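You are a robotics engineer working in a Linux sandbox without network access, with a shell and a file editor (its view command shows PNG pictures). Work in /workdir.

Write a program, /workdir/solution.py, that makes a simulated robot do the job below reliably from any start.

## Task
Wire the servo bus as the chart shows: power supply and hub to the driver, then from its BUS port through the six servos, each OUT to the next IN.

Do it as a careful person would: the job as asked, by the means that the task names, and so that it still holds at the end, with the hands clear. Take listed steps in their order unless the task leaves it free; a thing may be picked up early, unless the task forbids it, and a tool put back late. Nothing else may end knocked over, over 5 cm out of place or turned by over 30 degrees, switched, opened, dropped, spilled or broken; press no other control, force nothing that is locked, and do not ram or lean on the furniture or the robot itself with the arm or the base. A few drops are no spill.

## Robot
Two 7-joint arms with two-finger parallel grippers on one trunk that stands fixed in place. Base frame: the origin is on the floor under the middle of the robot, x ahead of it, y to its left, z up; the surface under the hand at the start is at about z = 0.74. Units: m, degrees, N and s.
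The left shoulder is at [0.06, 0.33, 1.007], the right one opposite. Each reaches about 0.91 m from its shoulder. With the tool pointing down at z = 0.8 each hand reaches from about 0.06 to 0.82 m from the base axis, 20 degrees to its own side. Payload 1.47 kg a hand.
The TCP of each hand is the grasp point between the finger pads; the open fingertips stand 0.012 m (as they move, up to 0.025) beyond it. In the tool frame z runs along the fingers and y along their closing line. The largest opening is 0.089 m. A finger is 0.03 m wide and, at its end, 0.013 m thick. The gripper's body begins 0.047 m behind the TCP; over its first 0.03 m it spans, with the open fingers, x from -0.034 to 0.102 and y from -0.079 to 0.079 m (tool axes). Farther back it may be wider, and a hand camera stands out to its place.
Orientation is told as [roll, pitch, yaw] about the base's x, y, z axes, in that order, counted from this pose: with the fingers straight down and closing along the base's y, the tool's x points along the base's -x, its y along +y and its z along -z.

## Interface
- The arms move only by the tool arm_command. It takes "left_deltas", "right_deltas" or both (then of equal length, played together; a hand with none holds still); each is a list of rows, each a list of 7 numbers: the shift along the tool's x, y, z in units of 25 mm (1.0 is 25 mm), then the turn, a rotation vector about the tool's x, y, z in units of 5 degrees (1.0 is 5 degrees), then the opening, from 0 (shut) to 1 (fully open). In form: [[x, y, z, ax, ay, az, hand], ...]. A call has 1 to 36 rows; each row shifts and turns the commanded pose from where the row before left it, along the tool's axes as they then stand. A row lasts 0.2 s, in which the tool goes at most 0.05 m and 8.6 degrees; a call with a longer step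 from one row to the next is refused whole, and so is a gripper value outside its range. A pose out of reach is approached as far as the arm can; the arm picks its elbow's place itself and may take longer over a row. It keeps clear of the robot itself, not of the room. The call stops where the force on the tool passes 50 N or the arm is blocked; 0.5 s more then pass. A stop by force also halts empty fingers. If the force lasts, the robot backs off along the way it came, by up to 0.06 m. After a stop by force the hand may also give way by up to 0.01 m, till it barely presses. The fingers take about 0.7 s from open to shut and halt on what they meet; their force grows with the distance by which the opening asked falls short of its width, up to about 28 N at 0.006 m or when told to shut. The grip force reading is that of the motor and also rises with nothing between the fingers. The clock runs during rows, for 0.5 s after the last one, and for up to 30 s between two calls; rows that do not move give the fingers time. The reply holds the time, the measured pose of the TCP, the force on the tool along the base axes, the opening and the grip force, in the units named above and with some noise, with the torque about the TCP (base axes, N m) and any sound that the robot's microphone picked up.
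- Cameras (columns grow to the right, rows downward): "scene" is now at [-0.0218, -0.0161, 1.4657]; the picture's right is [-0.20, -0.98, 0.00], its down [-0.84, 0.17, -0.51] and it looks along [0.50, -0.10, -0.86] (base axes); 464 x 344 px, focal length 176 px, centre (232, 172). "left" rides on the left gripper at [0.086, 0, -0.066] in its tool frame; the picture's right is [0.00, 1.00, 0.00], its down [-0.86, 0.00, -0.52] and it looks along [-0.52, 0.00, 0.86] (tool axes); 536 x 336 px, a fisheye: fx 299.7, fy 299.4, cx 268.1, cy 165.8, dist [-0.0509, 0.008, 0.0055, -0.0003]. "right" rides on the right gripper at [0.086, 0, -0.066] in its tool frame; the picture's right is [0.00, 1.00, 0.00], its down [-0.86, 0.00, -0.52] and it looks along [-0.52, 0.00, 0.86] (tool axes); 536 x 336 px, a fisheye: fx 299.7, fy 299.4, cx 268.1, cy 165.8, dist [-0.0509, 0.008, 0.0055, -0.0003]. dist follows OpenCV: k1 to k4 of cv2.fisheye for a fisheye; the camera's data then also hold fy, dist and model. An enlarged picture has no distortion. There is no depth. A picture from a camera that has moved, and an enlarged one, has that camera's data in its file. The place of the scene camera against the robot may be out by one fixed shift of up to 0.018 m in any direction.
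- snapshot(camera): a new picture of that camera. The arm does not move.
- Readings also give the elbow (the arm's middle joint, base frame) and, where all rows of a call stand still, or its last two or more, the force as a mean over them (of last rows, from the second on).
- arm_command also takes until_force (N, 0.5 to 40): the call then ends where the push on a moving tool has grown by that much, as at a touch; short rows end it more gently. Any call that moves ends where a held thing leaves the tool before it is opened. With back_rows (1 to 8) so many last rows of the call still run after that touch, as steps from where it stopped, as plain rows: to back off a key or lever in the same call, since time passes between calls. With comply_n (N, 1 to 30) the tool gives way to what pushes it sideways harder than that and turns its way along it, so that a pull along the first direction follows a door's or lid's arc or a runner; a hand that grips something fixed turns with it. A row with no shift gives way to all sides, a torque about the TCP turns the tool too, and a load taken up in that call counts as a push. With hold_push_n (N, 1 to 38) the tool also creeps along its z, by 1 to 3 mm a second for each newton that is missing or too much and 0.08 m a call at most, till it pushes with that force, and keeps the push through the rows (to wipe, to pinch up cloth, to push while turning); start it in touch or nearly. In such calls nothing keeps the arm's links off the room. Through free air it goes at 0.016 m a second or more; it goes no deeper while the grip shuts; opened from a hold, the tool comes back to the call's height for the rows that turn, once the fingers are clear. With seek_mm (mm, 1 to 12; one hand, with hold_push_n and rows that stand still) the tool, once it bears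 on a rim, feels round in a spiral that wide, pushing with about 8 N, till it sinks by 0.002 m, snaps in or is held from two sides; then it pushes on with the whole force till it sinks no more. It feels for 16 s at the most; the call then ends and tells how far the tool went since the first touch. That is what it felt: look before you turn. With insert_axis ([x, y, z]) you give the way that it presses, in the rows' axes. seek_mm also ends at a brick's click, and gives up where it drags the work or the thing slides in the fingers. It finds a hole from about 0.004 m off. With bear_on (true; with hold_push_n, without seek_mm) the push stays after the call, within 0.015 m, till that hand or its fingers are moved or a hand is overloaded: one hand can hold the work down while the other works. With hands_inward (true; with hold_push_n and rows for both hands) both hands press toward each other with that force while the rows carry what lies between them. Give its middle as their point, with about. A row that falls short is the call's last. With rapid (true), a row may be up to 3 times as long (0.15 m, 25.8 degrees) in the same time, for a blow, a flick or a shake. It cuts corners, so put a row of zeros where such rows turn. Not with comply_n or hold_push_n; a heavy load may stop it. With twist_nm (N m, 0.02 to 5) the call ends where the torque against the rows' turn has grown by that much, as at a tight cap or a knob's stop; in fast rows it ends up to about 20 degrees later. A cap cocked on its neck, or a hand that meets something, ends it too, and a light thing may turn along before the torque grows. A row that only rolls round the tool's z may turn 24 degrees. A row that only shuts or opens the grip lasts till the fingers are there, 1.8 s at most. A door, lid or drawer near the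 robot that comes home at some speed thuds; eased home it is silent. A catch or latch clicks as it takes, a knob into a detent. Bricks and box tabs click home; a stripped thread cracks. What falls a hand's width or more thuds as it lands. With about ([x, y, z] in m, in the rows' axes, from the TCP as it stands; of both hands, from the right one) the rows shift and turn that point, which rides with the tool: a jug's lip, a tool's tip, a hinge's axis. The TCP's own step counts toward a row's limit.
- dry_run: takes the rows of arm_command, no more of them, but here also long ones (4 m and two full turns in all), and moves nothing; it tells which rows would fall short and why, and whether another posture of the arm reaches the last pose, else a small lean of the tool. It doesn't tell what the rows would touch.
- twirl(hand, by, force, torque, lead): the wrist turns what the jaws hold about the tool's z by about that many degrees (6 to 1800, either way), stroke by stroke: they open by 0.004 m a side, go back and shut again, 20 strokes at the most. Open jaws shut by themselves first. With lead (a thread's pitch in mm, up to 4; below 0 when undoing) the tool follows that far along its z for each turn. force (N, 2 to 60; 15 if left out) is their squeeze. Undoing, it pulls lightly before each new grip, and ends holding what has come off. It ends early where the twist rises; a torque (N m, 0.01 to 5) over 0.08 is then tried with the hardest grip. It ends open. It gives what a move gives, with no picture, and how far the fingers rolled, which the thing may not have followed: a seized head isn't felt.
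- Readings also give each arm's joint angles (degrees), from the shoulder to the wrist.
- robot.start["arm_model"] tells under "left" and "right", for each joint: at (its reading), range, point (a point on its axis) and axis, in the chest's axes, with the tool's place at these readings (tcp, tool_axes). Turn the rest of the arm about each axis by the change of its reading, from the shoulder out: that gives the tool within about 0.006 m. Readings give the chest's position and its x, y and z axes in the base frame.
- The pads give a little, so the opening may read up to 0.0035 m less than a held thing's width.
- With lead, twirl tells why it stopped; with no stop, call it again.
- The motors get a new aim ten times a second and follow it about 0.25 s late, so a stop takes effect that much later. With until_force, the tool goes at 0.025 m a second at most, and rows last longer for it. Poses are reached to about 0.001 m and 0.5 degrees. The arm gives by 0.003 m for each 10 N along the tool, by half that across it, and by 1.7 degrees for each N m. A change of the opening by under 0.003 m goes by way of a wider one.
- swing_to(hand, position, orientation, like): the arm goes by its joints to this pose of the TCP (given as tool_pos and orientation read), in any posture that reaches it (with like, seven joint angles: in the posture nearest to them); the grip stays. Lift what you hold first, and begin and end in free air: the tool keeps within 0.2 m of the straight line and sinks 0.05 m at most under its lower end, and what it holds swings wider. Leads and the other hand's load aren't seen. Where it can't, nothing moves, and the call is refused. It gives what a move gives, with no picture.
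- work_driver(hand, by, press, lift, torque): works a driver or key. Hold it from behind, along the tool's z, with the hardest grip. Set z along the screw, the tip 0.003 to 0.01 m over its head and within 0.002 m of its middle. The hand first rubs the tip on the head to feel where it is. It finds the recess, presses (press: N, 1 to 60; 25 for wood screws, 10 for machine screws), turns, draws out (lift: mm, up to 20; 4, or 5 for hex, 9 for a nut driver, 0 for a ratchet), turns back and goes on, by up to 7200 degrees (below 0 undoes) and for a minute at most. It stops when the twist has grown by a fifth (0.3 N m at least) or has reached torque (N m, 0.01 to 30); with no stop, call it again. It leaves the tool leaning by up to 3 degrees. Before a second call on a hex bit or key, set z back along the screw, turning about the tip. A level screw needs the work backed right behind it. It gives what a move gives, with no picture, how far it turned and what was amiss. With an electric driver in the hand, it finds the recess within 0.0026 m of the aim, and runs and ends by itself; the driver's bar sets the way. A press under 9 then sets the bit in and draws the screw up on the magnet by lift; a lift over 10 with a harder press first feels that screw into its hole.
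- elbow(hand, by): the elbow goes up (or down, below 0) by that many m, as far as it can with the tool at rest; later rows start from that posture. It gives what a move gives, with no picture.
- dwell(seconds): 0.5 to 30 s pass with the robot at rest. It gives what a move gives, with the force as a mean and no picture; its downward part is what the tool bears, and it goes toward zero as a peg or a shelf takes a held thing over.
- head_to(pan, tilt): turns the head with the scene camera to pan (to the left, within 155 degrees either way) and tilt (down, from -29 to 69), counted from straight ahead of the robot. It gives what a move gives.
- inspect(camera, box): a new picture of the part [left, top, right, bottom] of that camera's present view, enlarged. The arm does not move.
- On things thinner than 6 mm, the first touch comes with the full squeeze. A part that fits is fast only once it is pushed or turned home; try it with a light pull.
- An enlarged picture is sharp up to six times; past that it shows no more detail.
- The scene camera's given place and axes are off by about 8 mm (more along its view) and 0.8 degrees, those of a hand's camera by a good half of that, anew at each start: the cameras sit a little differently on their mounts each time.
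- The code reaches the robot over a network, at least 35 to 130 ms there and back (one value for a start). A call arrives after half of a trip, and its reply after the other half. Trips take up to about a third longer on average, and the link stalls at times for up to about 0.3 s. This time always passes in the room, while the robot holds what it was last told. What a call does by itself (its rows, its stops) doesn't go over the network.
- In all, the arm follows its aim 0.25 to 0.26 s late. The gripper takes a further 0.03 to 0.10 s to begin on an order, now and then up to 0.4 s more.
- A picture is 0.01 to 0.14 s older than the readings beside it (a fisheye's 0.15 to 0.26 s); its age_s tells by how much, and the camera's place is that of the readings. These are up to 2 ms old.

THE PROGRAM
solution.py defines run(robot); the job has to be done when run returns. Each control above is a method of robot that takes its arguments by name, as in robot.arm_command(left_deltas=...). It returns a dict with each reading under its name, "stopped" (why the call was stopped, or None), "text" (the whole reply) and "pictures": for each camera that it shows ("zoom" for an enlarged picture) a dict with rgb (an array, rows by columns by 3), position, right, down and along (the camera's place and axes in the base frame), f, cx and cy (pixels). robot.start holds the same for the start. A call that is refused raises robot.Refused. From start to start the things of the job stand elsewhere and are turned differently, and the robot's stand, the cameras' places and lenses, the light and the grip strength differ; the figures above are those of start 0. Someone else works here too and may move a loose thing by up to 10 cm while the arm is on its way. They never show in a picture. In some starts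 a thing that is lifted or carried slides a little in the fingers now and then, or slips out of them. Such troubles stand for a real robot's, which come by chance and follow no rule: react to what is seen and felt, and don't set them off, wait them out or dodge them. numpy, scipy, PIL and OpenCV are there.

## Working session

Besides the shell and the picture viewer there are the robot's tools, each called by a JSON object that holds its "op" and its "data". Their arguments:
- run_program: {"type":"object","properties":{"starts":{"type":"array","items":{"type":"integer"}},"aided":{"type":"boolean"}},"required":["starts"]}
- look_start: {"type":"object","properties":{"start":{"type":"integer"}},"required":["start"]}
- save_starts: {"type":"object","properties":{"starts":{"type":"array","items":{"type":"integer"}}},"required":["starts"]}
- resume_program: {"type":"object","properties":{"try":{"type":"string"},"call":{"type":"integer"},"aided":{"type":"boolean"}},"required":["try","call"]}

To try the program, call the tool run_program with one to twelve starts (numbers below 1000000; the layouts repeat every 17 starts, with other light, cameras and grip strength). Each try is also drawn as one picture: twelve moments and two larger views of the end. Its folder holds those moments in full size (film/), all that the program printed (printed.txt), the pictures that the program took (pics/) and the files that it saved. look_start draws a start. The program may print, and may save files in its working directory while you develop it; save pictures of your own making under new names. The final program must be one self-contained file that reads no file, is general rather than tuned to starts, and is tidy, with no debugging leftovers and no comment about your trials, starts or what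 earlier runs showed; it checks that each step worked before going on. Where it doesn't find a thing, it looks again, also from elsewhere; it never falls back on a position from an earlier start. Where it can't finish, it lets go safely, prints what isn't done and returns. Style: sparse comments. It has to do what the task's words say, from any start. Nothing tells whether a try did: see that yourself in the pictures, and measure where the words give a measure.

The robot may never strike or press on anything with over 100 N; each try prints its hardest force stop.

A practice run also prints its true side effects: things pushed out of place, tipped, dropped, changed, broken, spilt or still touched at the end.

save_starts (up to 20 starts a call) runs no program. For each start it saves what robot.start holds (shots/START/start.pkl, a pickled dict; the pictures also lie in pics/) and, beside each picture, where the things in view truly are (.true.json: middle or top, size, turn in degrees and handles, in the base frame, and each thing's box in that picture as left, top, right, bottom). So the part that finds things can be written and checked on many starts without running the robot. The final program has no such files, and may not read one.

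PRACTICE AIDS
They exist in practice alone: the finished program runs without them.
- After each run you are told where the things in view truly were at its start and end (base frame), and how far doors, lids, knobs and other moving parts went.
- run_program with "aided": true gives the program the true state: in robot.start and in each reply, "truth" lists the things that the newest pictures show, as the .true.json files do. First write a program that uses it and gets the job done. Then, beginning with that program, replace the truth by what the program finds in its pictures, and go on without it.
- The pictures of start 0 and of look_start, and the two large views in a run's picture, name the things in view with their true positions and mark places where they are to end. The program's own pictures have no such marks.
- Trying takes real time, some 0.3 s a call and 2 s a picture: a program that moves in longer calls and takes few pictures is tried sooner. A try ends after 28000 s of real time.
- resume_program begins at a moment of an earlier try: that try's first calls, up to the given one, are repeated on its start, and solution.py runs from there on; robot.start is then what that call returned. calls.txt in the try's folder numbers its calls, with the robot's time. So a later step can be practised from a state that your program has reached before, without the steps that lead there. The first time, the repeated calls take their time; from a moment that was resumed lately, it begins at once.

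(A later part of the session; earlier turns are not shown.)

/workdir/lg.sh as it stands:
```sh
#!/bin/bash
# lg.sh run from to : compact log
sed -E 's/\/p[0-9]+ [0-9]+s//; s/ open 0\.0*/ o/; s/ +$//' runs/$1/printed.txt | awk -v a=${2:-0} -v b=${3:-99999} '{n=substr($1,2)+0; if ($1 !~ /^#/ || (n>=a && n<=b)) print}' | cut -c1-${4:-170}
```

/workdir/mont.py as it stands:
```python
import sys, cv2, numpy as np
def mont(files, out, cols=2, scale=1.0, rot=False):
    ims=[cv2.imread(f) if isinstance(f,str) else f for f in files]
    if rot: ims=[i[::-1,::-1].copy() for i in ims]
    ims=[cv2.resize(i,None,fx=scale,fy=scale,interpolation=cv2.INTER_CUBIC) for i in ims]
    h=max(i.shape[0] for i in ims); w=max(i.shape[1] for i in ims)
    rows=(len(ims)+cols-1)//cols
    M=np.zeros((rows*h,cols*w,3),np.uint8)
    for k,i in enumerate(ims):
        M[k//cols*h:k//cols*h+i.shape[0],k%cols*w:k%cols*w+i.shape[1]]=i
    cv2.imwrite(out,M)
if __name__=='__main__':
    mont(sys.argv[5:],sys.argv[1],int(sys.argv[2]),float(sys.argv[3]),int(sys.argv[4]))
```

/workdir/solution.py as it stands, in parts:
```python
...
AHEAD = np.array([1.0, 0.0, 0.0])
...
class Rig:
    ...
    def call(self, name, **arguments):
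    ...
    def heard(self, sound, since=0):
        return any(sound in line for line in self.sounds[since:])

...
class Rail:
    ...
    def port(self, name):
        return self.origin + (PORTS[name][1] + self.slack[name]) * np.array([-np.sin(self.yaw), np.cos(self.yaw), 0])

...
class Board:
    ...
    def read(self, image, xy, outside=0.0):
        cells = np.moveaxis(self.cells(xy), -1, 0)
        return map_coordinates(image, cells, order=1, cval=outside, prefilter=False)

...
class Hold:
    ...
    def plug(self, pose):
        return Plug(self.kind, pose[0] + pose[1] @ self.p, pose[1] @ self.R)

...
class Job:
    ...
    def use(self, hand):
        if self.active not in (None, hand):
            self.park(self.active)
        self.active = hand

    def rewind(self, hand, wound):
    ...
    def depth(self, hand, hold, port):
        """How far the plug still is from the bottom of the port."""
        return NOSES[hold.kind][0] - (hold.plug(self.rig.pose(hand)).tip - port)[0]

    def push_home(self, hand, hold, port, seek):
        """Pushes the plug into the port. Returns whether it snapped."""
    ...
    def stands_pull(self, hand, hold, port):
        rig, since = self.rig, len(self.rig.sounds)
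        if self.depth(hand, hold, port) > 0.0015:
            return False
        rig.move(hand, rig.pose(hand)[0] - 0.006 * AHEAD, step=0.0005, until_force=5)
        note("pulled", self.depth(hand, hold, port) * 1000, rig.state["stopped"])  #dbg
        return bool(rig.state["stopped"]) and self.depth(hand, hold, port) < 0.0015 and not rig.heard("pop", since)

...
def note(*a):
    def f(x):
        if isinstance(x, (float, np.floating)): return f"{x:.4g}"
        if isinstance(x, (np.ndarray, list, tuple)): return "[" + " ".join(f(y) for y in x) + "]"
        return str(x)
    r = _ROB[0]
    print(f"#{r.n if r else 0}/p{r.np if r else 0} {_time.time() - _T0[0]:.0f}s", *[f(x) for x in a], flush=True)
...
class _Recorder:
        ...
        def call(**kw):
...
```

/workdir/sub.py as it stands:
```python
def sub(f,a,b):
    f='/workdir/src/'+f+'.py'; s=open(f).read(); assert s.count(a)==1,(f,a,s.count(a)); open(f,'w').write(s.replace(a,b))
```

```bash
cd /workdir && ./lg.sh 031_start149 597 634 190; ls runs/031_start149/*seat* | head -40 | tail -30 | tr '\n' ' '; for r in 020_start47 020_start56 023_start135 027_start138; do grep -B1 -A14 "yaw -\?[5-9]\.[0-9]* tilt\|yaw -18" runs/$r/printed.txt | grep " seat \|heard\|===" | cut -c1-140; echo; done
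```

```text
#598 left at [0.5325 0.0114 0.8469] [0 0 0.2] off [-1.2 -2.1 1.4] F [0.38 -0.13 0.02] o886
#599 seat servo 1 OUT [-0.1757 -0.1944 -0.4207] yaw -0.1678 tilt 2.192 score 0.9274 rim 0.1604
#599 seat servo 1 IN [0.7327 -1.614 0.05581] yaw -7.027 tilt -0.2907 score 0.8979 rim 0.1203
#599 === reseat servo 1 IN
#600 left at [0.362 0.4014 1.098] [-0.3 0.1 9.7] off [2 1.4 -2] F [-0.21 0.49 0.1] o886
#601 rewound left 1 [38.7 -42.2 -33.1 123.4 -21.4 93.7 -158.2]
#603 left at [0.5506 0.0314 0.8396] [-0.1 -0.1 -7.3] off [-2.3 1.1 -0.9] F [0.36 -0.46 0.15] o179
#604 left at [0.5521 0.0313 0.833] [-0.1 -0.1 -7.3] off [-0.8 1 0.5] F [1 0 -0.1] o179
#605 left at [0.5521 0.029 0.8109] [-0.1 -0.1 -7.3] off [-0.8 -1.3 -0.9] F [0.3 -0.2 -0.6] o179
#606 left at [0.5531 0.029 0.8035] [0.2 -0.1 -7.2] off [0.2 -1.3 5.7] F [-0.7 0.4 -0.4] o179 stopped in row 5 (left hand): the force on the tool changed by as much as was asked; the commande
#607 left at [0.5494 0.0291 0.8039] [0.2 -0.1 -7.2] off [-0.7 0.1 0.4] F [0.5 -0.9 0.3] o179
#608 left at [0.55 0.0296 0.8503] [0.2 -0.1 -7.2] off [0.1 0.6 -0.2] F [-0.43 -0.03 -0.06] o179
#610 left at [0.5323 0.027 0.8449] [0.1 0 0] off [-1.5 -0.5 -0.6] F [-0.19 0.19 -0.3] o887
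#611 seat servo 1 IN [0.5636 -1.319 0.1222] yaw -5.834 tilt -0.6366 score 0.9448 rim 0.1668
#611 === reseat servo 1 IN
#613 left at [0.5535 0.0302 0.8404] [-0.3 0 -5.8] off [0.1 0.5 -0.1] F [0.52 0.05 0.18] o183
#614 left at [0.5538 0.0299 0.8327] [0.2 0 -5.8] off [0.4 0.2 0.2] F [-0.1 0.3 0.6] o183
#615 left at [0.553 0.0292 0.8113] [0.2 0 -5.8] off [-0.4 -0.5 -0.4] F [0.5 -1 -0.9] o183
#616 left at [0.5545 0.0299 0.8018] [0.2 0 -5.8] off [1.1 0.2 4.1] F [-0.5 0.8 0.8] o181 stopped in row 8 (left hand): the force on the tool changed by as much as was asked; the commanded po
#617 left at [0.5524 0.0301 0.8018] [0.2 -0.1 -5.8] off [0.9 0.2 0] F [0.7 1.5 1.4] o181
#618 left at [0.5512 0.0316 0.8516] [0.2 0 -5.8] off [-0.6 1.6 1.1] F [-0.38 -0.22 0.12] o186
#620 left at [0.5339 0.0269 0.8458] [-0.2 -0.1 -0.1] off [0.1 -0.6 0.3] F [-0.2 0.02 -0.19] o888
#621 seat servo 1 IN [0.7526 -1.266 0.1153] yaw -5.695 tilt -0.6003 score 0.9452 rim 0.1692
#621 === reseat servo 1 IN
#623 left at [0.5539 0.0301 0.8413] [-0.1 0.1 -5.7] off [0.6 0.4 0.8] F [0.2 0.03 0.24] o177
#624 left at [0.5532 0.0302 0.8319] [0 0.1 -5.6] off [-0.1 0.5 -0.6] F [-0.1 -0.2 -1.1] o177
#625 left at [0.5537 0.0293 0.812] [-0.1 0.1 -5.6] off [0.4 -0.4 0.3] F [-0.5 0.4 0.6] o177
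#626 left at [0.5533 0.0302 0.8005] [-0.1 0.1 -5.6] off [0 0.5 2.8] F [-1.3 0.1 -0.4] o177 stopped in row 8 (left hand): the force on the tool changed by as much as was asked; the commanded 
#627 left at [0.5534 0.0292 0.8024] [-0.1 0 -5.6] off [0.1 -1 0.9] F [-0.21 0.69 0.87] o172
#628 left grip 0 -> 12.7 28.1 F [-1.35 1.8 1.58]
#629 left at [0.553 0.0276 0.8019] [0.1 -0.2 -0.2] off [0.2 0.1 -0] F [1.58 1.96 1.77] o127
#630 left at [0.5533 0.0276 0.8021] [0.4 0.2 -0.2] off [-12.1 0.1 0.2] F [-1.6 1.5 2.9] o127 stopped in row 5 (left hand): the force on the tool changed by as much as was asked; the commande
#630 pushed [6.475 0.1684 0.1378] of 7
#631 sought [12.12 3.304 2.188] stopped in row 3 (left hand): the held thing left the tool; the commanded pose is now the measured one
#632 left at [0.5546 0.031 0.8039] [0.9 0.1 -0.2] off [1.7 0.5 -0.2] F [0.08 -0.09 -0.1] open 0
#632 pulled -0.8235 None
#633 left at [0.5358 0.03 0.8033] [0.9 0.1 -0.2] off [0.2 -0.7 -0.7] F [-0.15 0.13 0.15] open 0
#634 hold [-9.023 3.292e-15 27.08] -> [-14.27 -2.356 22.21] tilt 1.523e-05 -1.788 0.3662 covered 0
#634 rim [-0 0.3073 0.9186] 0.1874

runs/031_start149/d0640_servo2OUTseat.jpg runs/031_start149/d0643_servo3INseat.jpg runs/031_start149/d0643_servo3OUTseat.jpg runs/031_start149/d0646_servo4INseat.jpg runs/031_start149/d0646_servo4OUTseat.jpg runs/031_start149/d0651_servo5INseat.jpg runs/031_start149/d0651_servo5OUTseat.jpg runs/031_start149/d0654_servo6INseat.jpg runs/031_start149/d0702_supplyOUTseat.jpg runs/031_start149/d0705_hubUSBseat.jpg runs/031_start149/d0708_driverBUSseat.jpg runs/031_start149/d0708_driverDCseat.jpg runs/031_start149/d0708_driverUSBseat.jpg runs/031_start149/d0711_servo1OUTseat.jpg runs/031_start149/d0727_servo1OUTseat.jpg runs/031_start149/d0731_servo2INseat.jpg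 runs/031_start149/d0731_servo2OUTseat.jpg runs/031_start149/d0734_servo3INseat.jpg runs/031_start149/d0734_servo3OUTseat.jpg runs/031_start149/d0737_servo4INseat.jpg runs/031_start149/d0737_servo4OUTseat.jpg runs/031_start149/d0740_servo5INseat.jpg runs/031_start149/d0740_servo5OUTseat.jpg runs/031_start149/d0743_servo6INseat.jpg runs/031_start149/d0833_supplyOUTseat.jpg runs/031_start149/d0836_hubUSBseat.jpg runs/031_start149/d0839_driverBUSseat.jpg runs/031_start149/d0839_driverDCseat.jpg runs/031_start149/d0839_driverUSBseat.jpg runs/031_start149/d0842_servo1INseat.jpg #565/p105 1722s seat servo 1 OUT [0.5217 -0.1216 -0.6982] yaw 0.02784 tilt 3.639 score 0.9458 rim 0.1547
#565/p105 1722s seat servo 1 IN [1.104 -1.824 -0.1366] yaw -7.578 tilt 0.7115 score 0.9249 rim 0.1411
#565/p105 1722s === reseat servo 1 IN

#514/p94 1582s seat driver USB [-0.02811 -0.001434 -0.8265] yaw -0.6422 tilt 4.309 score 0.8215 rim 0.08977
#514/p94 1582s seat driver BUS [1.076 1.963 0.1445] yaw 7.951 tilt -0.7526 score 0.9123 rim 0.09438
#514/p94 1582s === reseat driver BUS

#497/p98 1869s seat servo 6 IN [0.5514 -4.6 0.8958] yaw -18.4 tilt -4.671 score 0.9132 rim 0.115
#497/p98 1869s === reseat servo 6 IN

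#583/p102 2538s seat servo 3 IN [0.8729 -1.821 -0.03832] yaw -6.288 tilt 0.1996 score 0.9085 rim 0.1334
#583/p102 2539s seat servo 3 OUT [0.03717 -0.4134 -0.311] yaw -0.1331 tilt 1.62 score 0.903 rim 0.1486
#583/p102 2539s === reseat servo 3 IN
```

```bash
cd /workdir && ls runs/031_start149/*servo1INseat* runs/027_start138/d0583* runs/020_start56/d0514* runs/020_start47/d0565* 2>/dev/null; python3 mont.py tmp/m.jpg 3 1.0 0 runs/031_start149/d0599_servo1INseat.jpg runs/031_start149/d0621_servo1INseat.jpg runs/027_start138/d0583_servo3INseat.jpg; ./lg.sh 027_start138 583 600 170
```

```text
runs/020_start47/d0565_servo1INseat.jpg
runs/020_start47/d0565_servo1OUTseat.jpg
runs/020_start56/d0514_driverBUSseat.jpg
runs/020_start56/d0514_driverDCseat.jpg
runs/020_start56/d0514_driverUSBseat.jpg
runs/027_start138/d0583_servo3INseat.jpg
runs/027_start138/d0583_servo3OUTseat.jpg
runs/031_start149/d0599_servo1INseat.jpg
runs/031_start149/d0611_servo1INseat.jpg
runs/031_start149/d0621_servo1INseat.jpg
runs/031_start149/d0842_servo1INseat.jpg
#583 seat servo 3 IN [0.8729 -1.821 -0.03832] yaw -6.288 tilt 0.1996 score 0.9085 rim 0.1334
#583 seat servo 3 OUT [0.03717 -0.4134 -0.311] yaw -0.1331 tilt 1.62 score 0.903 rim 0.1486
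#583 === reseat servo 3 IN
#585 right at [0.5036 -0.1945 0.8398] [-0.1 0 -6.4] off [0.8 -1 -0.6] F [0.03 0.22 0.12] o177
#586 right at [0.5035 -0.1948 0.832] [-0.1 0 -6.4] off [0.7 -1.3 -0.4] F [0.1 -0.4 -0.3] o177
#587 right at [0.503 -0.1929 0.8118] [-0.1 0 -6.4] off [0.2 0.6 0.7] F [0.7 0.2 -0.8] o177
#588 right at [0.5029 -0.1923 0.7971] [-0.1 0 -6.4] off [0.1 1.2 0] F [0.21 0.03 0.05] o177
#589 right grip 0 -> 12.7 28.2 F [-0.66 -2.24 0.65]
#590 right at [0.5027 -0.197 0.7972] [-0.2 0.2 -0.2] off [-0 -0.7 0] F [-1.42 -2.96 1.24] o127
#591 right at [0.5035 -0.1967 0.7974] [0 0.6 -0.2] off [-12.4 -0.4 0.2] F [-2.5 -2.5 1.7] o127 stopped in row 5 (right hand): the force on the tool changed by as much as 
#591 pushed [6.416 -0.5271 -0.03669] of 7
#592 sought [7.062 -0.925 0.6351] None
#593 right at [0.5047 -0.1979 0.7988] [2.4 2.2 -0.6] off [5.6 0 -0.3] F [-1.5 0.5 -0.8] o129 stopped in row 13 (right hand): the force on the tool changed by as much as w
#593 pulled 0.03794 stopped in row 13 (right hand): the force on the tool changed by as much as was asked; the commanded pose now lies on the row's line, as far along as 
#594 right grip 16.9 -> 17.2 0.1 F [-0.59 0.08 -0.21]
#595 right at [0.5021 -0.1983 0.799] [2.5 2.2 -0.5] off [0.3 -0.4 0.1] F [1 1.2 0.3] o167
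#596 right at [0.5016 -0.1983 0.8508] [2.4 2.2 -0.6] off [-0.3 -0.3 0.4] F [-0.22 -0.12 0.14] o171
#598 right at [0.4828 -0.1953 0.845] [0.2 0 0.1] off [-0.8 1 -0.4] F [0.03 0.16 -0.01] o888
#599 seat servo 3 IN [-0.2987 -0.1377 -0.5662] yaw 0.07714 tilt 2.951 score 0.9451 rim 0.216
```

View /workdir/tmp/m.jpg

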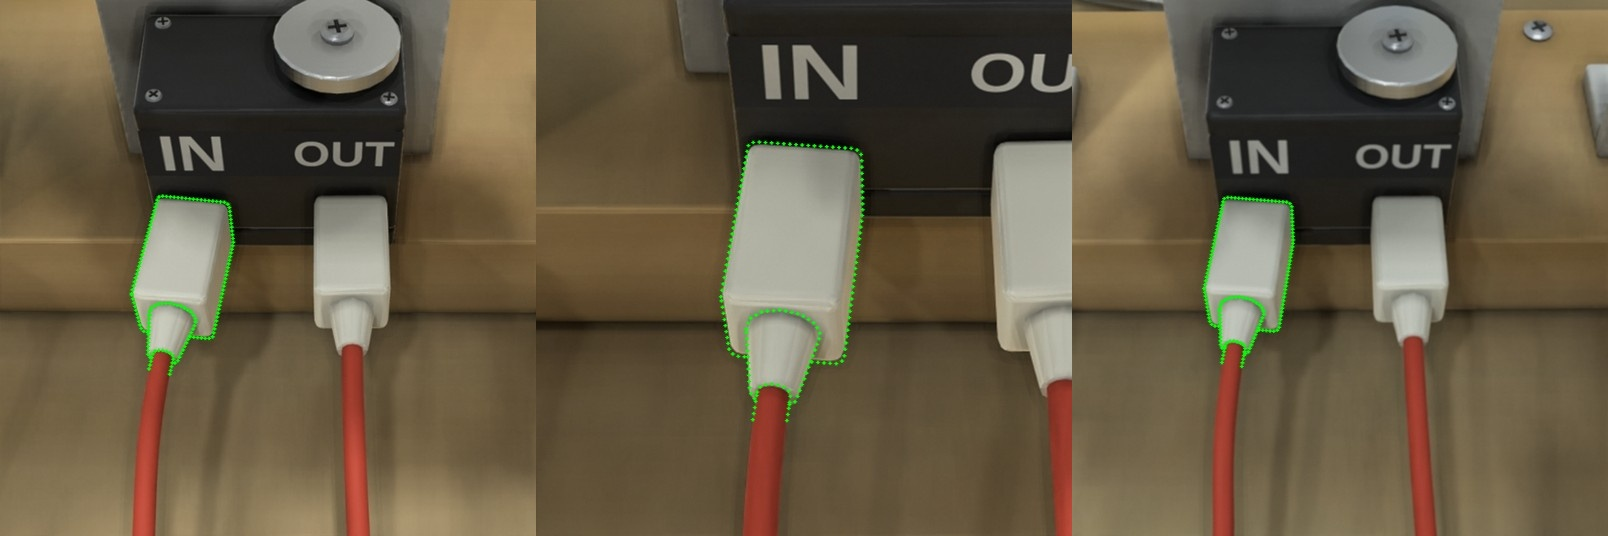

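```bash
cd /workdir && python3 - <<'E'
from sub import sub
sub('e_job', '''        contorted = (np.abs(self.rig.state[hand + "_joint angles"][:3]) > [150, 75, 150]).any()
        suited = not contorted and''', '''        suited = not self.contorted(hand) and''')
sub('e_job', '''    def route(self, hand, p, R):
''', '''    def contorted(self, hand):
        """Whether the shoulder is near its limits, or the wrist is flipped, which takes the elbow close to the trunk."""
        joints = self.rig.state[hand + "_joint angles"]
        return (np.abs(joints[:3]) > [150, 75, 150]).any() or joints[5] < 0

    def route(self, hand, p, R):
''')
sub('e_job', '''            self.use(hand)
            pose = next((pose for pose in poses if rig.reaches''', '''            self.use(hand)
            if self.contorted(hand):
                self.rewind(hand, 1)
            pose = next((pose for pose in poses if rig.reaches''')
sub('e_job', '''    def push_home(self, hand, hold, port, seek):
        """Pushes the plug into the port. Returns whether it snapped."""''', '''    def push_home(self, hand, hold, port):
        """Pushes the plug into the port. Returns whether it snapped."""''')
sub('e_job', '''        if not rig.heard("snap", since) and (seek or self.depth(hand, hold, port) < 0.004):
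            rig.call("arm_command", **{hand + "_deltas": [[0.0] * 7] * 3}, hold_push_n=16, seek_mm=4,
                     insert_axis=(rig.pose(hand)[1].T @ AHEAD).tolist())
            rig.aim[hand] = rig.pose(hand)
            note("sought", (hold.plug(rig.pose(hand)).tip - port) * 1000, rig.state["stopped"])  #dbg
        return rig.heard("snap", since)
''', '''        return rig.heard("snap", since)

    def feel_home(self, hand):
        """Feels round for the opening while pushing. Returns whether the plug snapped."""
        rig, since = self.rig, len(self.rig.sounds)
        rig.call("arm_command", **{hand + "_deltas": [[0.0] * 7] * 3}, hold_push_n=16, seek_mm=4,
                 insert_axis=(rig.pose(hand)[1].T @ AHEAD).tolist())
        rig.aim[hand] = rig.pose(hand)
        note("sought", rig.pose(hand)[0] * 1000, rig.state["stopped"])  #dbg
        return rig.heard("snap", since)
''')
sub('e_job', '''            if self.push_home(hand, hold, port, seek=attempt > 0) or attempt == 2 and self.stands_pull(hand, hold, port):
                return True
''', '''            if self.push_home(hand, hold, port):
                return True
            if (attempt > 0 or self.depth(hand, hold, port) < 0.004) and self.feel_home(hand):
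                return True
            if attempt == 2 and self.stands_pull(hand, hold, port):
                return True
''')
sub('e_job', '''self.push_home(hand, hold, port, seek=False) or''', '''self.push_home(hand, hold, port) or''')
E
grep -n "push_home\|feel_home\|contorted" src/*.py; cat mk.sh final.sh; ./mk.sh; python3 -c "import ast;ast.parse(open('solution.py').read())"; python3 -c "
for s in (147,150,157,159,161,162,163,164,165,166,167,170,171,172,173,174,175,176,177,178,179,180,181,182,183,184,186): print(s, s%17, end=' | ')"
```

```text
src/e_job.py:65:    def contorted(self, hand):
src/e_job.py:107:        suited = not self.contorted(hand) and (least > -50 if self.wound(hand) > 0 else least < -30)
src/e_job.py:177:            if self.contorted(hand):
src/e_job.py:380:    def push_home(self, hand, hold, port):
src/e_job.py:387:    def feel_home(self, hand):
src/e_job.py:430:            if self.push_home(hand, hold, port):
src/e_job.py:432:            if (attempt > 0 or self.depth(hand, hold, port) < 0.004) and self.feel_home(hand):
src/e_job.py:612:        if not (self.push_home(hand, hold, port) or self.stands_pull(hand, hold, port)):
./build.sh src/a_base.py src/b_rail.py src/c_vision.py src/d_layout.py src/e_job.py
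#!/bin/bash
cd /workdir
cat src/{a_base,b_rail,c_vision,d_layout,e_job}.py | grep -v '#dbg$' > ${1:-solution.py}
python3 - ${1:-solution.py} <<'P'
import ast, sys, builtins, collections
src=open(sys.argv[1]).read(); t=ast.parse(src)
loads=collections.Counter(n.id for n in ast.walk(t) if isinstance(n,ast.Name) and isinstance(n.ctx,ast.Load))
attrs=collections.Counter(n.attr for n in ast.walk(t) if isinstance(n,ast.Attribute) and isinstance(n.ctx,ast.Load))
stores={n.id for n in ast.walk(t) if isinstance(n,ast.Name) and isinstance(n.ctx,ast.Store)}|{n.arg for n in ast.walk(t) if isinstance(n,ast.arg)}
defs={n.name for n in ast.walk(t) if isinstance(n,(ast.FunctionDef,ast.ClassDef))}
imps={(a.asname or a.name) for n in ast.walk(t) if isinstance(n,(ast.Import,ast.ImportFrom)) for a in n.names}
exc={n.name for n in ast.walk(t) if isinstance(n,ast.ExceptHandler)}
print("undefined",[n for n in loads if n not in stores|defs|imps|exc and not hasattr(builtins,n)])
print("unused defs",[d for d in defs|imps if not loads[d] and not attrs[d] and d not in("__init__","run")])
print("unused attrs",{n.attr for n in ast.walk(t) if isinstance(n,ast.Attribute) and isinstance(n.ctx,ast.Store) and not attrs[n.attr]})
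for f in ast.walk(t):
    if isinstance(f,(ast.FunctionDef,ast.Module)):
        l={n.id for n in ast.walk(f) if isinstance(n,ast.Name) and isinstance(n.ctx,ast.Load)}
        s={n.id for n in ast.walk(f) if isinstance(n,ast.Name) and isinstance(n.ctx,ast.Store)}|({a.arg for a in f.args.args} if isinstance(f,ast.FunctionDef) else set())
        u=s-l-{"_","self"}
        if u: print("unused in",getattr(f,"name","module"),u)
print("lines",len(src.split("\n")),"longest",max(map(len,src.split("\n"))), "over 140:",sum(len(l)>140 for l in src.split("\n")))
P
147 11 | 150 14 | 157 4 | 159 6 | 161 8 | 162 9 | 163 10 | 164 11 | 165 12 | 166 13 | 167 14 | 170 0 | 171 1 | 172 2 | 173 3 | 174 4 | 175 5 | 176 6 | 177 7 | 178 8 | 179 9 | 180 10 | 181 11 | 182 12 | 183 13 | 184 14 | 186 16 | 
```

{"op": "run_program", "data": {"starts": [147,150,157,159,161,162,163,165,166,172,175,177]}}

```text
start 147: the program ran to its end; ended at 1103 s after 503 calls; force stops 0; side effects: none; picture: runs/032_start147/film.png
truly, at the start (base frame, m): power lead middle [0.576, 0.337, 0.743]; power plug middle [0.665, 0.355, 0.746], turned -93.0 degrees; power plug middle [0.662, 0.308, 0.746], turned -93.0 degrees; usb lead middle [0.602, 0.227, 0.743]; usb plug middle [0.693, 0.232, 0.746], turned -103.0 degrees; usb plug middle [0.683, 0.185, 0.746], turned -103.0 degrees; servo lead middle [0.573, 0.107, 0.743]; servo plug middle [0.635, 0.146, 0.746], turned -77.0 degrees; servo plug middle [0.646, 0.099, 0.746], turned -77.0 degrees; servo lead middle [0.502, 0.01, 0.743]; servo plug middle [0.57, 0.039, 0.746], turned -86.0 degrees; servo plug middle [0.573, -0.009, 0.746], turned -86.0 degrees; servo lead middle [0.551, -0.088, 0.743]; servo plug middle [0.62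, -0.063, 0.746], turned -89.0 degrees; servo plug middle [0.621, -0.111, 0.746], turned -89.0 degrees; servo lead middle [0.504, -0.211, 0.743]
truly, at the end (base frame, m): power lead middle [0.634, 0.247, 0.758]; power plug middle [0.714, 0.32, 0.774], turned -90.0 degrees; power plug middle [0.713, 0.175, 0.775], turned -90.0 degrees; usb lead middle [0.63, 0.191, 0.759]; usb plug middle [0.714, 0.24, 0.774], turned -90.0 degrees; usb plug middle [0.714, 0.135, 0.774], turned -90.0 degrees; servo lead middle [0.644, 0.062, 0.768]; servo plug middle [0.712, 0.094, 0.774], turned -90.0 degrees; servo plug middle [0.712, 0.029, 0.774], turned -91.0 degrees; servo lead middle [0.644, -0.116, 0.768]; servo plug middle [0.712, -0.087, 0.774], turned -90.0 degrees; servo plug middle [0.712, -0.147, 0.775], turned -90.0 degrees; servo lead middle [0.644, -0.029, 0.766]; servo plug middle [0.712, 0.0, 0.774], turned -90.0 degrees; servo plug middle [0.713, -0.059, 0.774], turned -90.0 degrees; servo lead middle [0.644, -0.204, 0.769]

start 150: the program ran to its end; ended at 1245 s after 567 calls; force stops 0; side effects: none; picture: runs/032_start150/film.png
truly, at the start (base frame, m): power lead middle [0.538, 0.251, 0.743]; power plug middle [0.627, 0.267, 0.746], turned -95.0 degrees; power plug middle [0.623, 0.22, 0.746], turned -95.0 degrees; usb lead middle [0.573, 0.111, 0.743]; usb plug middle [0.638, 0.174, 0.746], turned -61.0 degrees; usb plug middle [0.662, 0.132, 0.746], turned -61.0 degrees; servo lead middle [0.564, 0.042, 0.743]; servo plug middle [0.628, 0.072, 0.746], turned -82.0 degrees; servo plug middle [0.635, 0.039, 0.746], turned -74.0 degrees; servo lead middle [0.605, -0.03, 0.743]; servo plug middle [0.677, -0.026, 0.746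], turned -106.0 degrees; servo plug middle [0.664, -0.072, 0.746], turned -106.0 degrees; servo lead middle [0.52, -0.113, 0.743]; servo plug middle [0.592, -0.124, 0.746], turned -118.0 degrees; servo plug middle [0.569, -0.166, 0.746], turned -118.0 degrees; servo lead middle [0.621, -0.276, 0.743]
truly, at the end (base frame, m): power lead middle [0.634, 0.197, 0.759]; power plug middle [0.714, 0.27, 0.774], turned -90.0 degrees; power plug middle [0.713, 0.125, 0.775], turned -90.0 degrees; usb lead middle [0.63, 0.142, 0.758]; usb plug middle [0.713, 0.19, 0.774], turned -90.0 degrees; usb plug middle [0.714, 0.084, 0.774], turned -90.0 degrees; servo lead middle [0.644, -0.079, 0.771]; servo plug middle [0.712, -0.049, 0.775], turned -90.0 degrees; servo plug middle [0.712, -0.109, 0.775], turned -90.0 degrees; servo lead middle [0.644, 0.012, 0.768]; servo plug middle [0.712, 0.044, 0.775], turned -90.0 degrees; servo plug middle [0.712, -0.021, 0.774], turned -91.0 degrees; servo lead middle [0.644, -0.167, 0.769]; servo plug middle [0.712, -0.137, 0.774], turned -90.0 degrees; servo plug middle [0.712, -0.197, 0.774], turned -90.0 degrees; servo lead middle [0.646, -0.259, 0.763]

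start 157: the program ran to its end; ended at 1128 s after 485 calls; force stops 0; side effects: none; picture: runs/032_start157/film.png
truly, at the start (base frame, m): power lead middle [0.602, 0.381, 0.743]; power plug middle [0.671, 0.439, 0.746], turned -65.0 degrees; power plug middle [0.692, 0.396, 0.746], turned -65.0 degrees; usb lead middle [0.514, 0.296, 0.743]; usb plug middle [0.596, 0.337, 0.746], turned -79.0 degrees; usb plug middle [0.605, 0.29, 0.746], turned -79.0 degrees; servo lead middle [0.621, 0.275, 0.743]; servo plug middle [0.681, 0.322, 0.746], turned -98.0 degrees; servo plug middle [0.675, 0.274, 0.746], turned -98.0 degrees; servo lead middle [0.568, 0.119, 0.743]; servo plug middle [0.637, 0.142, 0.746], turned -91.0 degrees; servo plug middle [0.636, 0.093, 0.746], turned -91.0 degrees; servo lead middle [0.566, 0.049, 0.743]; servo plug middle [0.638, 0.058, 0.746], turned -102.0 degrees; servo plug middle [0.628, 0.011, 0.746], turned -102.0 degrees; servo lead middle [0.585, -0.058, 0.743]
truly, at the end (base frame, m): power lead middle [0.634, 0.347, 0.759]; power plug middle [0.714, 0.42, 0.775], turned -90.0 degrees; power plug middle [0.714, 0.275, 0.774], turned -90.0 degrees; usb lead middle [0.629, 0.288, 0.759]; usb plug middle [0.714, 0.34, 0.774], turned -90.0 degrees; usb plug middle [0.714, 0.235, 0.774], turned -90.0 degrees; servo lead middle [0.657, -0.308, 0.769]; servo plug middle [0.712, -0.251, 0.774], turned -90.0 degrees; servo plug middle [0.712, -0.311, 0.774], turned -90.0 degrees; servo lead middle [0.644, 0.163, 0.768]; servo plug middle [0.713, 0.195, 0.774], turned -90.0 degrees; servo plug middle [0.712, 0.129, 0.774], turned -91.0 degrees; servo lead middle [0.644, 0.071, 0.768]; servo plug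 middle [0.712, 0.1, 0.774], turned -90.0 degrees; servo plug middle [0.712, 0.041, 0.774], turned -90.0 degrees; servo lead middle [0.644, -0.017, 0.768]

start 159: the program ran to its end; ended at 1091 s after 493 calls; force stops 0; side effects: none; picture: runs/032_start159/film.png
truly, at the start (base frame, m): power lead middle [0.514, 0.336, 0.743]; power plug middle [0.604, 0.325, 0.746], turned -112.0 degrees; power plug middle [0.586, 0.28, 0.746], turned -112.0 degrees; usb lead middle [0.511, 0.149, 0.743]; usb plug middle [0.593, 0.187, 0.746], turned -81.0 degrees; usb plug middle [0.601, 0.14, 0.746], turned -81.0 degrees; servo lead middle [0.576, 0.046, 0.743]; servo plug middle [0.644, 0.074, 0.746], turned -86.0 degrees; servo plug middle [0.647, 0.026, 0.746], turned -86.0 degrees; servo lead middle [0.565, -0.04, 0.743]; servo plug middle [0.637, -0.028, 0.746], turned -100.0 degrees; servo plug middle [0.629, -0.076, 0.746], turned -100.0 degrees; servo lead middle [0.433, -0.139, 0.743]; servo plug middle [0.488, -0.091, 0.746], turned -68.0 degrees; servo plug middle [0.506, -0.136, 0.746], turned -68.0 degrees; servo lead middle [0.523, -0.239, 0.743]
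truly, at the end (base frame, m): power lead middle [0.584, 0.197, 0.759]; power plug middle [0.663, 0.27, 0.775], turned -90.0 degrees; power plug middle [0.663, 0.125, 0.775], turned -90.0 degrees; usb lead middle [0.579, 0.138, 0.759]; usb plug middle [0.664, 0.189, 0.774], turned -90.0 degrees; usb plug middle [0.663, 0.085, 0.774], turned -90.0 degrees; servo lead middle [0.595, 0.01, 0.767]; servo plug middle [0.662, 0.044, 0.774], turned -90.0 degrees; servo plug middle [0.662, -0.021, 0.774], turned -90.0 degrees; servo lead middle [0.594, -0.078, 0.768]; servo plug middle [0.662, -0.049, 0.774], turned -90.0 degrees; servo plug middle [0.662, -0.109, 0.774], turned -90.0 degrees; servo lead middle [0.594, -0.343, 0.767]; servo plug middle [0.662, -0.313, 0.774], turned -90.0 degrees; servo plug middle [0.662, -0.373, 0.774], turned -90.0 degrees; servo lead middle [0.594, -0.167, 0.769]

start 161: the program ran to its end; ended at 1095 s after 479 calls; force stops 0; side effects: none; picture: runs/032_start161/film.png
truly, at the start (base frame, m): power lead middle [0.323, 0.302, 0.743]; power plug middle [0.414, 0.309, 0.746], turned -101.0 degrees; power plug middle [0.404, 0.262, 0.746], turned -101.0 degrees; usb lead middle [0.367, 0.182, 0.743]; usb plug middle [0.451, 0.218, 0.746], turned -82.0 degrees; usb plug middle [0.457, 0.171, 0.746], turned -82.0 degrees; servo lead middle [0.332, 0.083, 0.743]; servo plug middle [0.382, 0.137, 0.746], turned -62.0 degrees; servo plug middle [0.405, 0.095, 0.746], turned -62.0 degrees; servo lead middle [0.393, 0.043, 0.743]; servo plug middle [0.459, 0.074, 0.746], turned -84.0 degrees; servo plug middle [0.464, 0.026, 0.746], turned -84.0 degrees; servo lead middle [0.292, -0.117, 0.743]; servo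 plug middle [0.348, -0.071, 0.746], turned -69.0 degrees; servo plug middle [0.365, -0.115, 0.746], turned -69.0 degrees; servo lead middle [0.334, -0.179, 0.743]
truly, at the end (base frame, m): power lead middle [0.434, 0.247, 0.758]; power plug middle [0.514, 0.32, 0.774], turned -89.0 degrees; power plug middle [0.514, 0.175, 0.774], turned -90.0 degrees; usb lead middle [0.43, 0.19, 0.758]; usb plug middle [0.514, 0.24, 0.774], turned -90.0 degrees; usb plug middle [0.514, 0.135, 0.774], turned -90.0 degrees; servo lead middle [0.445, -0.028, 0.766]; servo plug middle [0.512, 0.001, 0.774], turned -90.0 degrees; servo plug middle [0.512, -0.059, 0.774], turned -90.0 degrees; servo lead middle [0.445, 0.062, 0.765]; servo plug middle [0.513, 0.095, 0.774], turned -90.0 degrees; servo plug middle [0.513, 0.029, 0.774], turned -90.0 degrees; servo lead middle [0.444, -0.117, 0.767]; servo plug middle [0.512, -0.087, 0.774], turned -90.0 degrees; servo plug middle [0.512, -0.147, 0.774], turned -90.0 degrees; servo lead middle [0.444, -0.204, 0.768]

start 162: the program ran to its end; ended at 1128 s after 510 calls; force stops 0; side effects: none; picture: runs/032_start162/film.png
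truly, at the start (base frame, m): power lead middle [0.392, 0.307, 0.742]; power plug middle [0.464, 0.315, 0.746], turned -73.0 degrees; power plug middle [0.478, 0.269, 0.746], turned -73.0 degrees; usb lead middle [0.3, 0.285, 0.743]; usb plug middle [0.391, 0.288, 0.746], turned -104.0 degrees; usb plug middle [0.38, 0.242, 0.746], turned -103.0 degrees; servo lead middle [0.328, 0.169, 0.743]; servo plug middle [0.4, 0.176, 0.746], turned -104.0 degrees; servo plug middle [0.389, 0.129, 0.746], turned -104.0 degrees; servo lead middle [0.417, 0.099, 0.743]; servo plug middle [0.493, 0.1, 0.746], turned -125.0 degrees; servo plug middle [0.466, 0.061, 0.746], turned -125.0 degrees; servo lead middle [0.413, 0.021, 0.743]; servo plug middle [0.484, 0.005, 0.746], turned -121.0 degrees; servo plug middle [0.459, -0.036, 0.746], turned -121.0 degrees; servo lead middle [0.403, -0.155, 0.743]
truly, at the end (base frame, m): power lead middle [0.44, 0.311, 0.759]; power plug middle [0.514, 0.37, 0.774], turned -90.0 degrees; power plug middle [0.513, 0.225, 0.774], turned -91.0 degrees; usb lead middle [0.429, 0.238, 0.758]; usb plug middle [0.514, 0.29, 0.774], turned -90.0 degrees; usb plug middle [0.513, 0.185, 0.774], turned -90.0 degrees; servo lead middle [0.444, -0.331, 0.767]; servo plug middle [0.512, -0.301, 0.774], turned -90.0 degrees; servo plug middle [0.512, -0.361, 0.774], turned -90.0 degrees; servo lead middle [0.449, 0.095, 0.766]; servo plug middle [0.512, 0.145, 0.774], turned -90.0 degrees; servo plug middle [0.512, 0.079, 0.774], turned -90.0 degrees; servo lead middle [0.444, 0.021, 0.767]; servo plug middle [0.512, 0.051, 0.774], turned -90.0 degrees; servo plug middle [0.512, -0.009, 0.774], turned -90.0 degrees; servo lead middle [0.446, -0.055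, 0.767]

start 163: the program ran to its end; ended at 1445 s after 607 calls; force stops 0; side effects: none; picture: runs/032_start163/film.png
truly, at the start (base frame, m): power lead middle [0.392, 0.299, 0.743]; power plug middle [0.481, 0.282, 0.746], turned -117.0 degrees; power plug middle [0.459, 0.239, 0.746], turned -117.0 degrees; usb lead middle [0.413, -0.002, 0.743]; usb plug middle [0.496, 0.031, 0.746], turned -85.0 degrees; usb plug middle [0.505, -0.016, 0.746], turned -85.0 degrees; servo lead middle [0.345, 0.029, 0.744]; servo plug middle [0.41, 0.06, 0.746], turned -84.0 degrees; servo plug middle [0.416, 0.012, 0.746], turned -83.0 degrees; servo lead middle [0.435, -0.123, 0.743]; servo plug middle [0.506, -0.105, 0.746], turned -94.0 degrees; servo plug middle [0.502, -0.153, 0.746], turned -94.0 degrees; servo lead middle [0.376, -0.104, 0.743]; servo plug middle [0.447, -0.117, 0.746], turned -120.0 degrees; servo plug middle [0.424, -0.16, 0.746], turned -120.0 degrees; servo lead middle [0.304, -0.228, 0.743]
truly, at the end (base frame, m): power lead middle [0.434, 0.147, 0.757]; power plug middle [0.514, 0.22, 0.774], turned -90.0 degrees; power plug middle [0.514, 0.075, 0.774], turned -90.0 degrees; usb lead middle [0.43, 0.087, 0.759]; usb plug middle [0.514, 0.14, 0.774], turned -90.0 degrees; usb plug middle [0.514, 0.035, 0.774], turned -90.0 degrees; servo lead middle [0.445, -0.037, 0.767]; servo plug middle [0.513, -0.005, 0.774], turned -90.0 degrees; servo plug middle [0.512, -0.071, 0.775], turned -90.0 degrees; servo lead middle [0.445, -0.127, 0.766]; servo plug middle [0.512, -0.099, 0.774], turned -90.0 degrees; servo plug middle [0.512, -0.159, 0.774], turned -91.0 degrees; servo lead middle [0.444, -0.479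, 0.769]; servo plug middle [0.512, -0.451, 0.774], turned -90.0 degrees; servo plug middle [0.512, -0.511, 0.774], turned -90.0 degrees; servo lead middle [0.444, -0.217, 0.769]

start 165: the program ran to its end; ended at 1074 s after 484 calls; force stops 0; side effects: none; picture: runs/032_start165/film.png
truly, at the start (base frame, m): power lead middle [0.34, 0.183, 0.743]; power plug middle [0.429, 0.203, 0.746], turned -93.0 degrees; power plug middle [0.427, 0.155, 0.746], turned -93.0 degrees; usb lead middle [0.337, 0.072, 0.743]; usb plug middle [0.42, 0.107, 0.746], turned -83.0 degrees; usb plug middle [0.428, 0.058, 0.746], turned -83.0 degrees; servo lead middle [0.452, 0.069, 0.743]; servo plug middle [0.497, 0.126, 0.746], turned -57.0 degrees; servo plug middle [0.523, 0.086, 0.746], turned -57.0 degrees; servo lead middle [0.347, -0.034, 0.743]; servo plug middle [0.406, 0.009, 0.746], turned -72.0 degrees; servo plug middle [0.42, -0.037, 0.746], turned -72.0 degrees; servo lead middle [0.447, -0.126, 0.743]; servo plug middle [0.514, -0.097, 0.746], turned -86.0 degrees; servo plug middle [0.518, -0.145, 0.746], turned -86.0 degrees; servo lead middle [0.37, -0.268, 0.743]
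truly, at the end (base frame, m): power lead middle [0.484, 0.197, 0.758]; power plug middle [0.564, 0.27, 0.774], turned -90.0 degrees; power plug middle [0.564, 0.125, 0.774], turned -90.0 degrees; usb lead middle [0.48, 0.139, 0.758]; usb plug middle [0.564, 0.19, 0.774], turned -90.0 degrees; usb plug middle [0.564, 0.085, 0.774], turned -90.0 degrees; servo lead middle [0.495, 0.013, 0.766]; servo plug middle [0.562, 0.045, 0.774], turned -90.0 degrees; servo plug middle [0.562, -0.021, 0.774], turned -90.0 degrees; servo lead middle [0.494, -0.431, 0.769]; servo plug middle [0.562, -0.401, 0.774], turned -90.0 degrees; servo plug middle [0.562, -0.461, 0.775], turned -90.0 degrees; servo lead middle [0.494, -0.079, 0.769]; servo plug middle [0.562, -0.049, 0.774], turned -90.0 degrees; servo plug middle [0.562, -0.109, 0.775], turned -90.0 degrees; servo lead middle [0.494, -0.255, 0.769]

start 166: the program ran to its end; ended at 1545 s after 656 calls; force stops 0; side effects: none; picture: runs/032_start166/film.png
truly, at the start (base frame, m): power lead middle [0.392, 0.359, 0.743]; power plug middle [0.482, 0.372, 0.746], turned -97.0 degrees; power plug middle [0.476, 0.324, 0.746], turned -97.0 degrees; usb lead middle [0.38, 0.238, 0.743]; usb plug middle [0.471, 0.231, 0.746], turned -110.0 degrees; usb plug middle [0.455, 0.186, 0.746], turned -109.0 degrees; servo lead middle [0.464, 0.088, 0.745]; servo plug middle [0.523, 0.128, 0.746], turned -72.0 degrees; servo plug middle [0.538, 0.082, 0.746], turned -72.0 degrees; servo lead middle [0.391, 0.074, 0.743]; servo plug middle [0.458, 0.103, 0.746], turned -86.0 degrees; servo plug middle [0.461, 0.055, 0.746], turned -86.0 degrees; servo lead middle [0.429, -0.065, 0.743]; servo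 plug middle [0.501, -0.078, 0.746], turned -120.0 degrees; servo plug middle [0.477, -0.12, 0.746], turned -120.0 degrees; servo lead middle [0.448, -0.17, 0.743]
truly, at the end (base frame, m): power lead middle [0.484, 0.247, 0.758]; power plug middle [0.564, 0.32, 0.774], turned -90.0 degrees; power plug middle [0.564, 0.175, 0.774], turned -90.0 degrees; usb lead middle [0.48, 0.197, 0.759]; usb plug middle [0.564, 0.24, 0.774], turned -90.0 degrees; usb plug middle [0.564, 0.135, 0.774], turned -90.0 degrees; servo lead middle [0.494, -0.378, 0.768]; servo plug middle [0.562, -0.351, 0.774], turned -90.0 degrees; servo plug middle [0.562, -0.411, 0.774], turned -90.0 degrees; servo lead middle [0.497, 0.07, 0.764]; servo plug middle [0.562, 0.095, 0.774], turned -91.0 degrees; servo plug middle [0.562, 0.029, 0.774], turned -90.0 degrees; servo lead middle [0.494, -0.029, 0.767]; servo plug middle [0.562, 0.0, 0.774], turned -90.0 degrees; servo plug middle [0.562, -0.059, 0.774], turned -90.0 degrees; servo lead middle [0.494, -0.116, 0.768]

start 172: the program ran to its end; ended at 1412 s after 608 calls; force stops 0; side effects: none; picture: runs/032_start172/film.png
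truly, at the start (base frame, m): power lead middle [0.308, 0.293, 0.743]; power plug middle [0.397, 0.313, 0.746], turned -93.0 degrees; power plug middle [0.395, 0.265, 0.746], turned -93.0 degrees; usb lead middle [0.33, 0.114, 0.743]; usb plug middle [0.389, 0.183, 0.746], turned -56.0 degrees; usb plug middle [0.416, 0.144, 0.746], turned -56.0 degrees; servo lead middle [0.422, 0.148, 0.743]; servo plug middle [0.487, 0.18, 0.746], turned -83.0 degrees; servo plug middle [0.494, 0.133, 0.746], turned -82.0 degrees; servo lead middle [0.352, -0.012, 0.743]; servo plug middle [0.422, 0.005, 0.746], turned -96.0 degrees; servo plug middle [0.417, -0.043, 0.746], turned -96.0 degrees; servo lead middle [0.382, -0.177, 0.743]; servo plug middle [0.432, -0.124, 0.746], turned -63.0 degrees; servo plug middle [0.454, -0.167, 0.746], turned -63.0 degrees; servo lead middle [0.31, -0.237, 0.743]
truly, at the end (base frame, m): power lead middle [0.434, 0.197, 0.758]; power plug middle [0.514, 0.27, 0.774], turned -90.0 degrees; power plug middle [0.513, 0.125, 0.775], turned -90.0 degrees; usb lead middle [0.429, 0.138, 0.759]; usb plug middle [0.514, 0.19, 0.774], turned -90.0 degrees; usb plug middle [0.514, 0.085, 0.774], turned -90.0 degrees; servo lead middle [0.445, 0.012, 0.766]; servo plug middle [0.513, 0.045, 0.774], turned -90.0 degrees; servo plug middle [0.512, -0.021, 0.774], turned -90.0 degrees; servo lead middle [0.445, -0.08, 0.767]; servo plug middle [0.512, -0.049, 0.774], turned -90.0 degrees; servo plug middle [0.512, -0.109, 0.774], turned -90.0 degrees; servo lead middle [0.445, -0.17, 0.767]; servo plug middle [0.512, -0.137, 0.774], turned -90.0 degrees; servo plug middle [0.512, -0.197, 0.774], turned -90.0 degrees; servo lead middle [0.444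, -0.255, 0.767]

start 175: the program ran to its end; ended at 1184 s after 523 calls; force stops 0; side effects: none; picture: runs/032_start175/film.png
truly, at the start (base frame, m): power lead middle [0.485, 0.279, 0.743]; power plug middle [0.572, 0.302, 0.746], turned -91.0 degrees; power plug middle [0.572, 0.254, 0.746], turned -91.0 degrees; usb lead middle [0.488, 0.186, 0.743]; usb plug middle [0.573, 0.218, 0.746], turned -85.0 degrees; usb plug middle [0.577, 0.17, 0.746], turned -85.0 degrees; servo lead middle [0.496, 0.087, 0.743]; servo plug middle [0.554, 0.13, 0.746], turned -72.0 degrees; servo plug middle [0.569, 0.085, 0.746], turned -72.0 degrees; servo lead middle [0.566, 0.085, 0.743]; servo plug middle [0.63, 0.12, 0.746], turned -80.0 degrees; servo plug middle [0.638, 0.072, 0.746], turned -80.0 degrees; servo lead middle [0.579, -0.148, 0.743]; servo plug middle [0.641, -0.111, 0.746], turned -78.0 degrees; servo plug middle [0.651, -0.158, 0.746], turned -78.0 degrees; servo lead middle [0.436, -0.133, 0.743]
truly, at the end (base frame, m): power lead middle [0.584, 0.247, 0.757]; power plug middle [0.664, 0.32, 0.774], turned -90.0 degrees; power plug middle [0.664, 0.175, 0.774], turned -90.0 degrees; usb lead middle [0.58, 0.187, 0.758]; usb plug middle [0.664, 0.239, 0.774], turned -90.0 degrees; usb plug middle [0.664, 0.135, 0.774], turned -90.0 degrees; servo lead middle [0.595, 0.062, 0.767]; servo plug middle [0.663, 0.095, 0.774], turned -90.0 degrees; servo plug middle [0.663, 0.029, 0.774], turned -90.0 degrees; servo lead middle [0.595, -0.026, 0.765]; servo plug middle [0.662, 0.001, 0.774], turned -90.0 degrees; servo plug middle [0.662, -0.059, 0.774], turned -90.0 degrees; servo lead middle [0.594, -0.117, 0.768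]; servo plug middle [0.662, -0.087, 0.774], turned -89.0 degrees; servo plug middle [0.662, -0.147, 0.774], turned -90.0 degrees; servo lead middle [0.594, -0.204, 0.768]

start 177: the program ran to its end; ended at 1143 s after 507 calls; force stops 0; side effects: none; picture: runs/032_start177/film.png
truly, at the start (base frame, m): power lead middle [0.449, 0.305, 0.743]; power plug middle [0.524, 0.355, 0.746], turned -71.0 degrees; power plug middle [0.54, 0.31, 0.746], turned -71.0 degrees; usb lead middle [0.348, 0.186, 0.742]; usb plug middle [0.436, 0.168, 0.746], turned -118.0 degrees; usb plug middle [0.417, 0.124, 0.746], turned -117.0 degrees; servo lead middle [0.432, 0.127, 0.743]; servo plug middle [0.496, 0.163, 0.746], turned -79.0 degrees; servo plug middle [0.504, 0.115, 0.746], turned -80.0 degrees; servo lead middle [0.348, -0.036, 0.743]; servo plug middle [0.415, -0.008, 0.746], turned -86.0 degrees; servo plug middle [0.418, -0.056, 0.746], turned -86.0 degrees; servo lead middle [0.455, -0.083, 0.743]; servo plug middle [0.53, -0.068, 0.746], turned -108.0 degrees; servo plug middle [0.515, -0.114, 0.746], turned -108.0 degrees; servo lead middle [0.306, -0.193, 0.743]
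truly, at the end (base frame, m): power lead middle [0.484, 0.197, 0.759]; power plug middle [0.564, 0.27, 0.775], turned -90.0 degrees; power plug middle [0.564, 0.125, 0.774], turned -90.0 degrees; usb lead middle [0.481, 0.144, 0.757]; usb plug middle [0.563, 0.19, 0.774], turned -90.0 degrees; usb plug middle [0.563, 0.085, 0.773], turned -90.0 degrees; servo lead middle [0.495, 0.013, 0.767]; servo plug middle [0.562, 0.045, 0.774], turned -90.0 degrees; servo plug middle [0.562, -0.021, 0.774], turned -91.0 degrees; servo lead middle [0.494, -0.166, 0.767]; servo plug middle [0.562, -0.137, 0.774], turned -90.0 degrees; servo plug middle [0.562, -0.197, 0.774], turned -91.0 degrees; servo lead middle [0.496, -0.09, 0.765]; servo plug middle [0.562, -0.049, 0.774], turned -90.0 degrees; servo plug middle [0.562, -0.109, 0.774], turned -90.0 degrees; servo lead middle [0.494, -0.255, 0.768]
```

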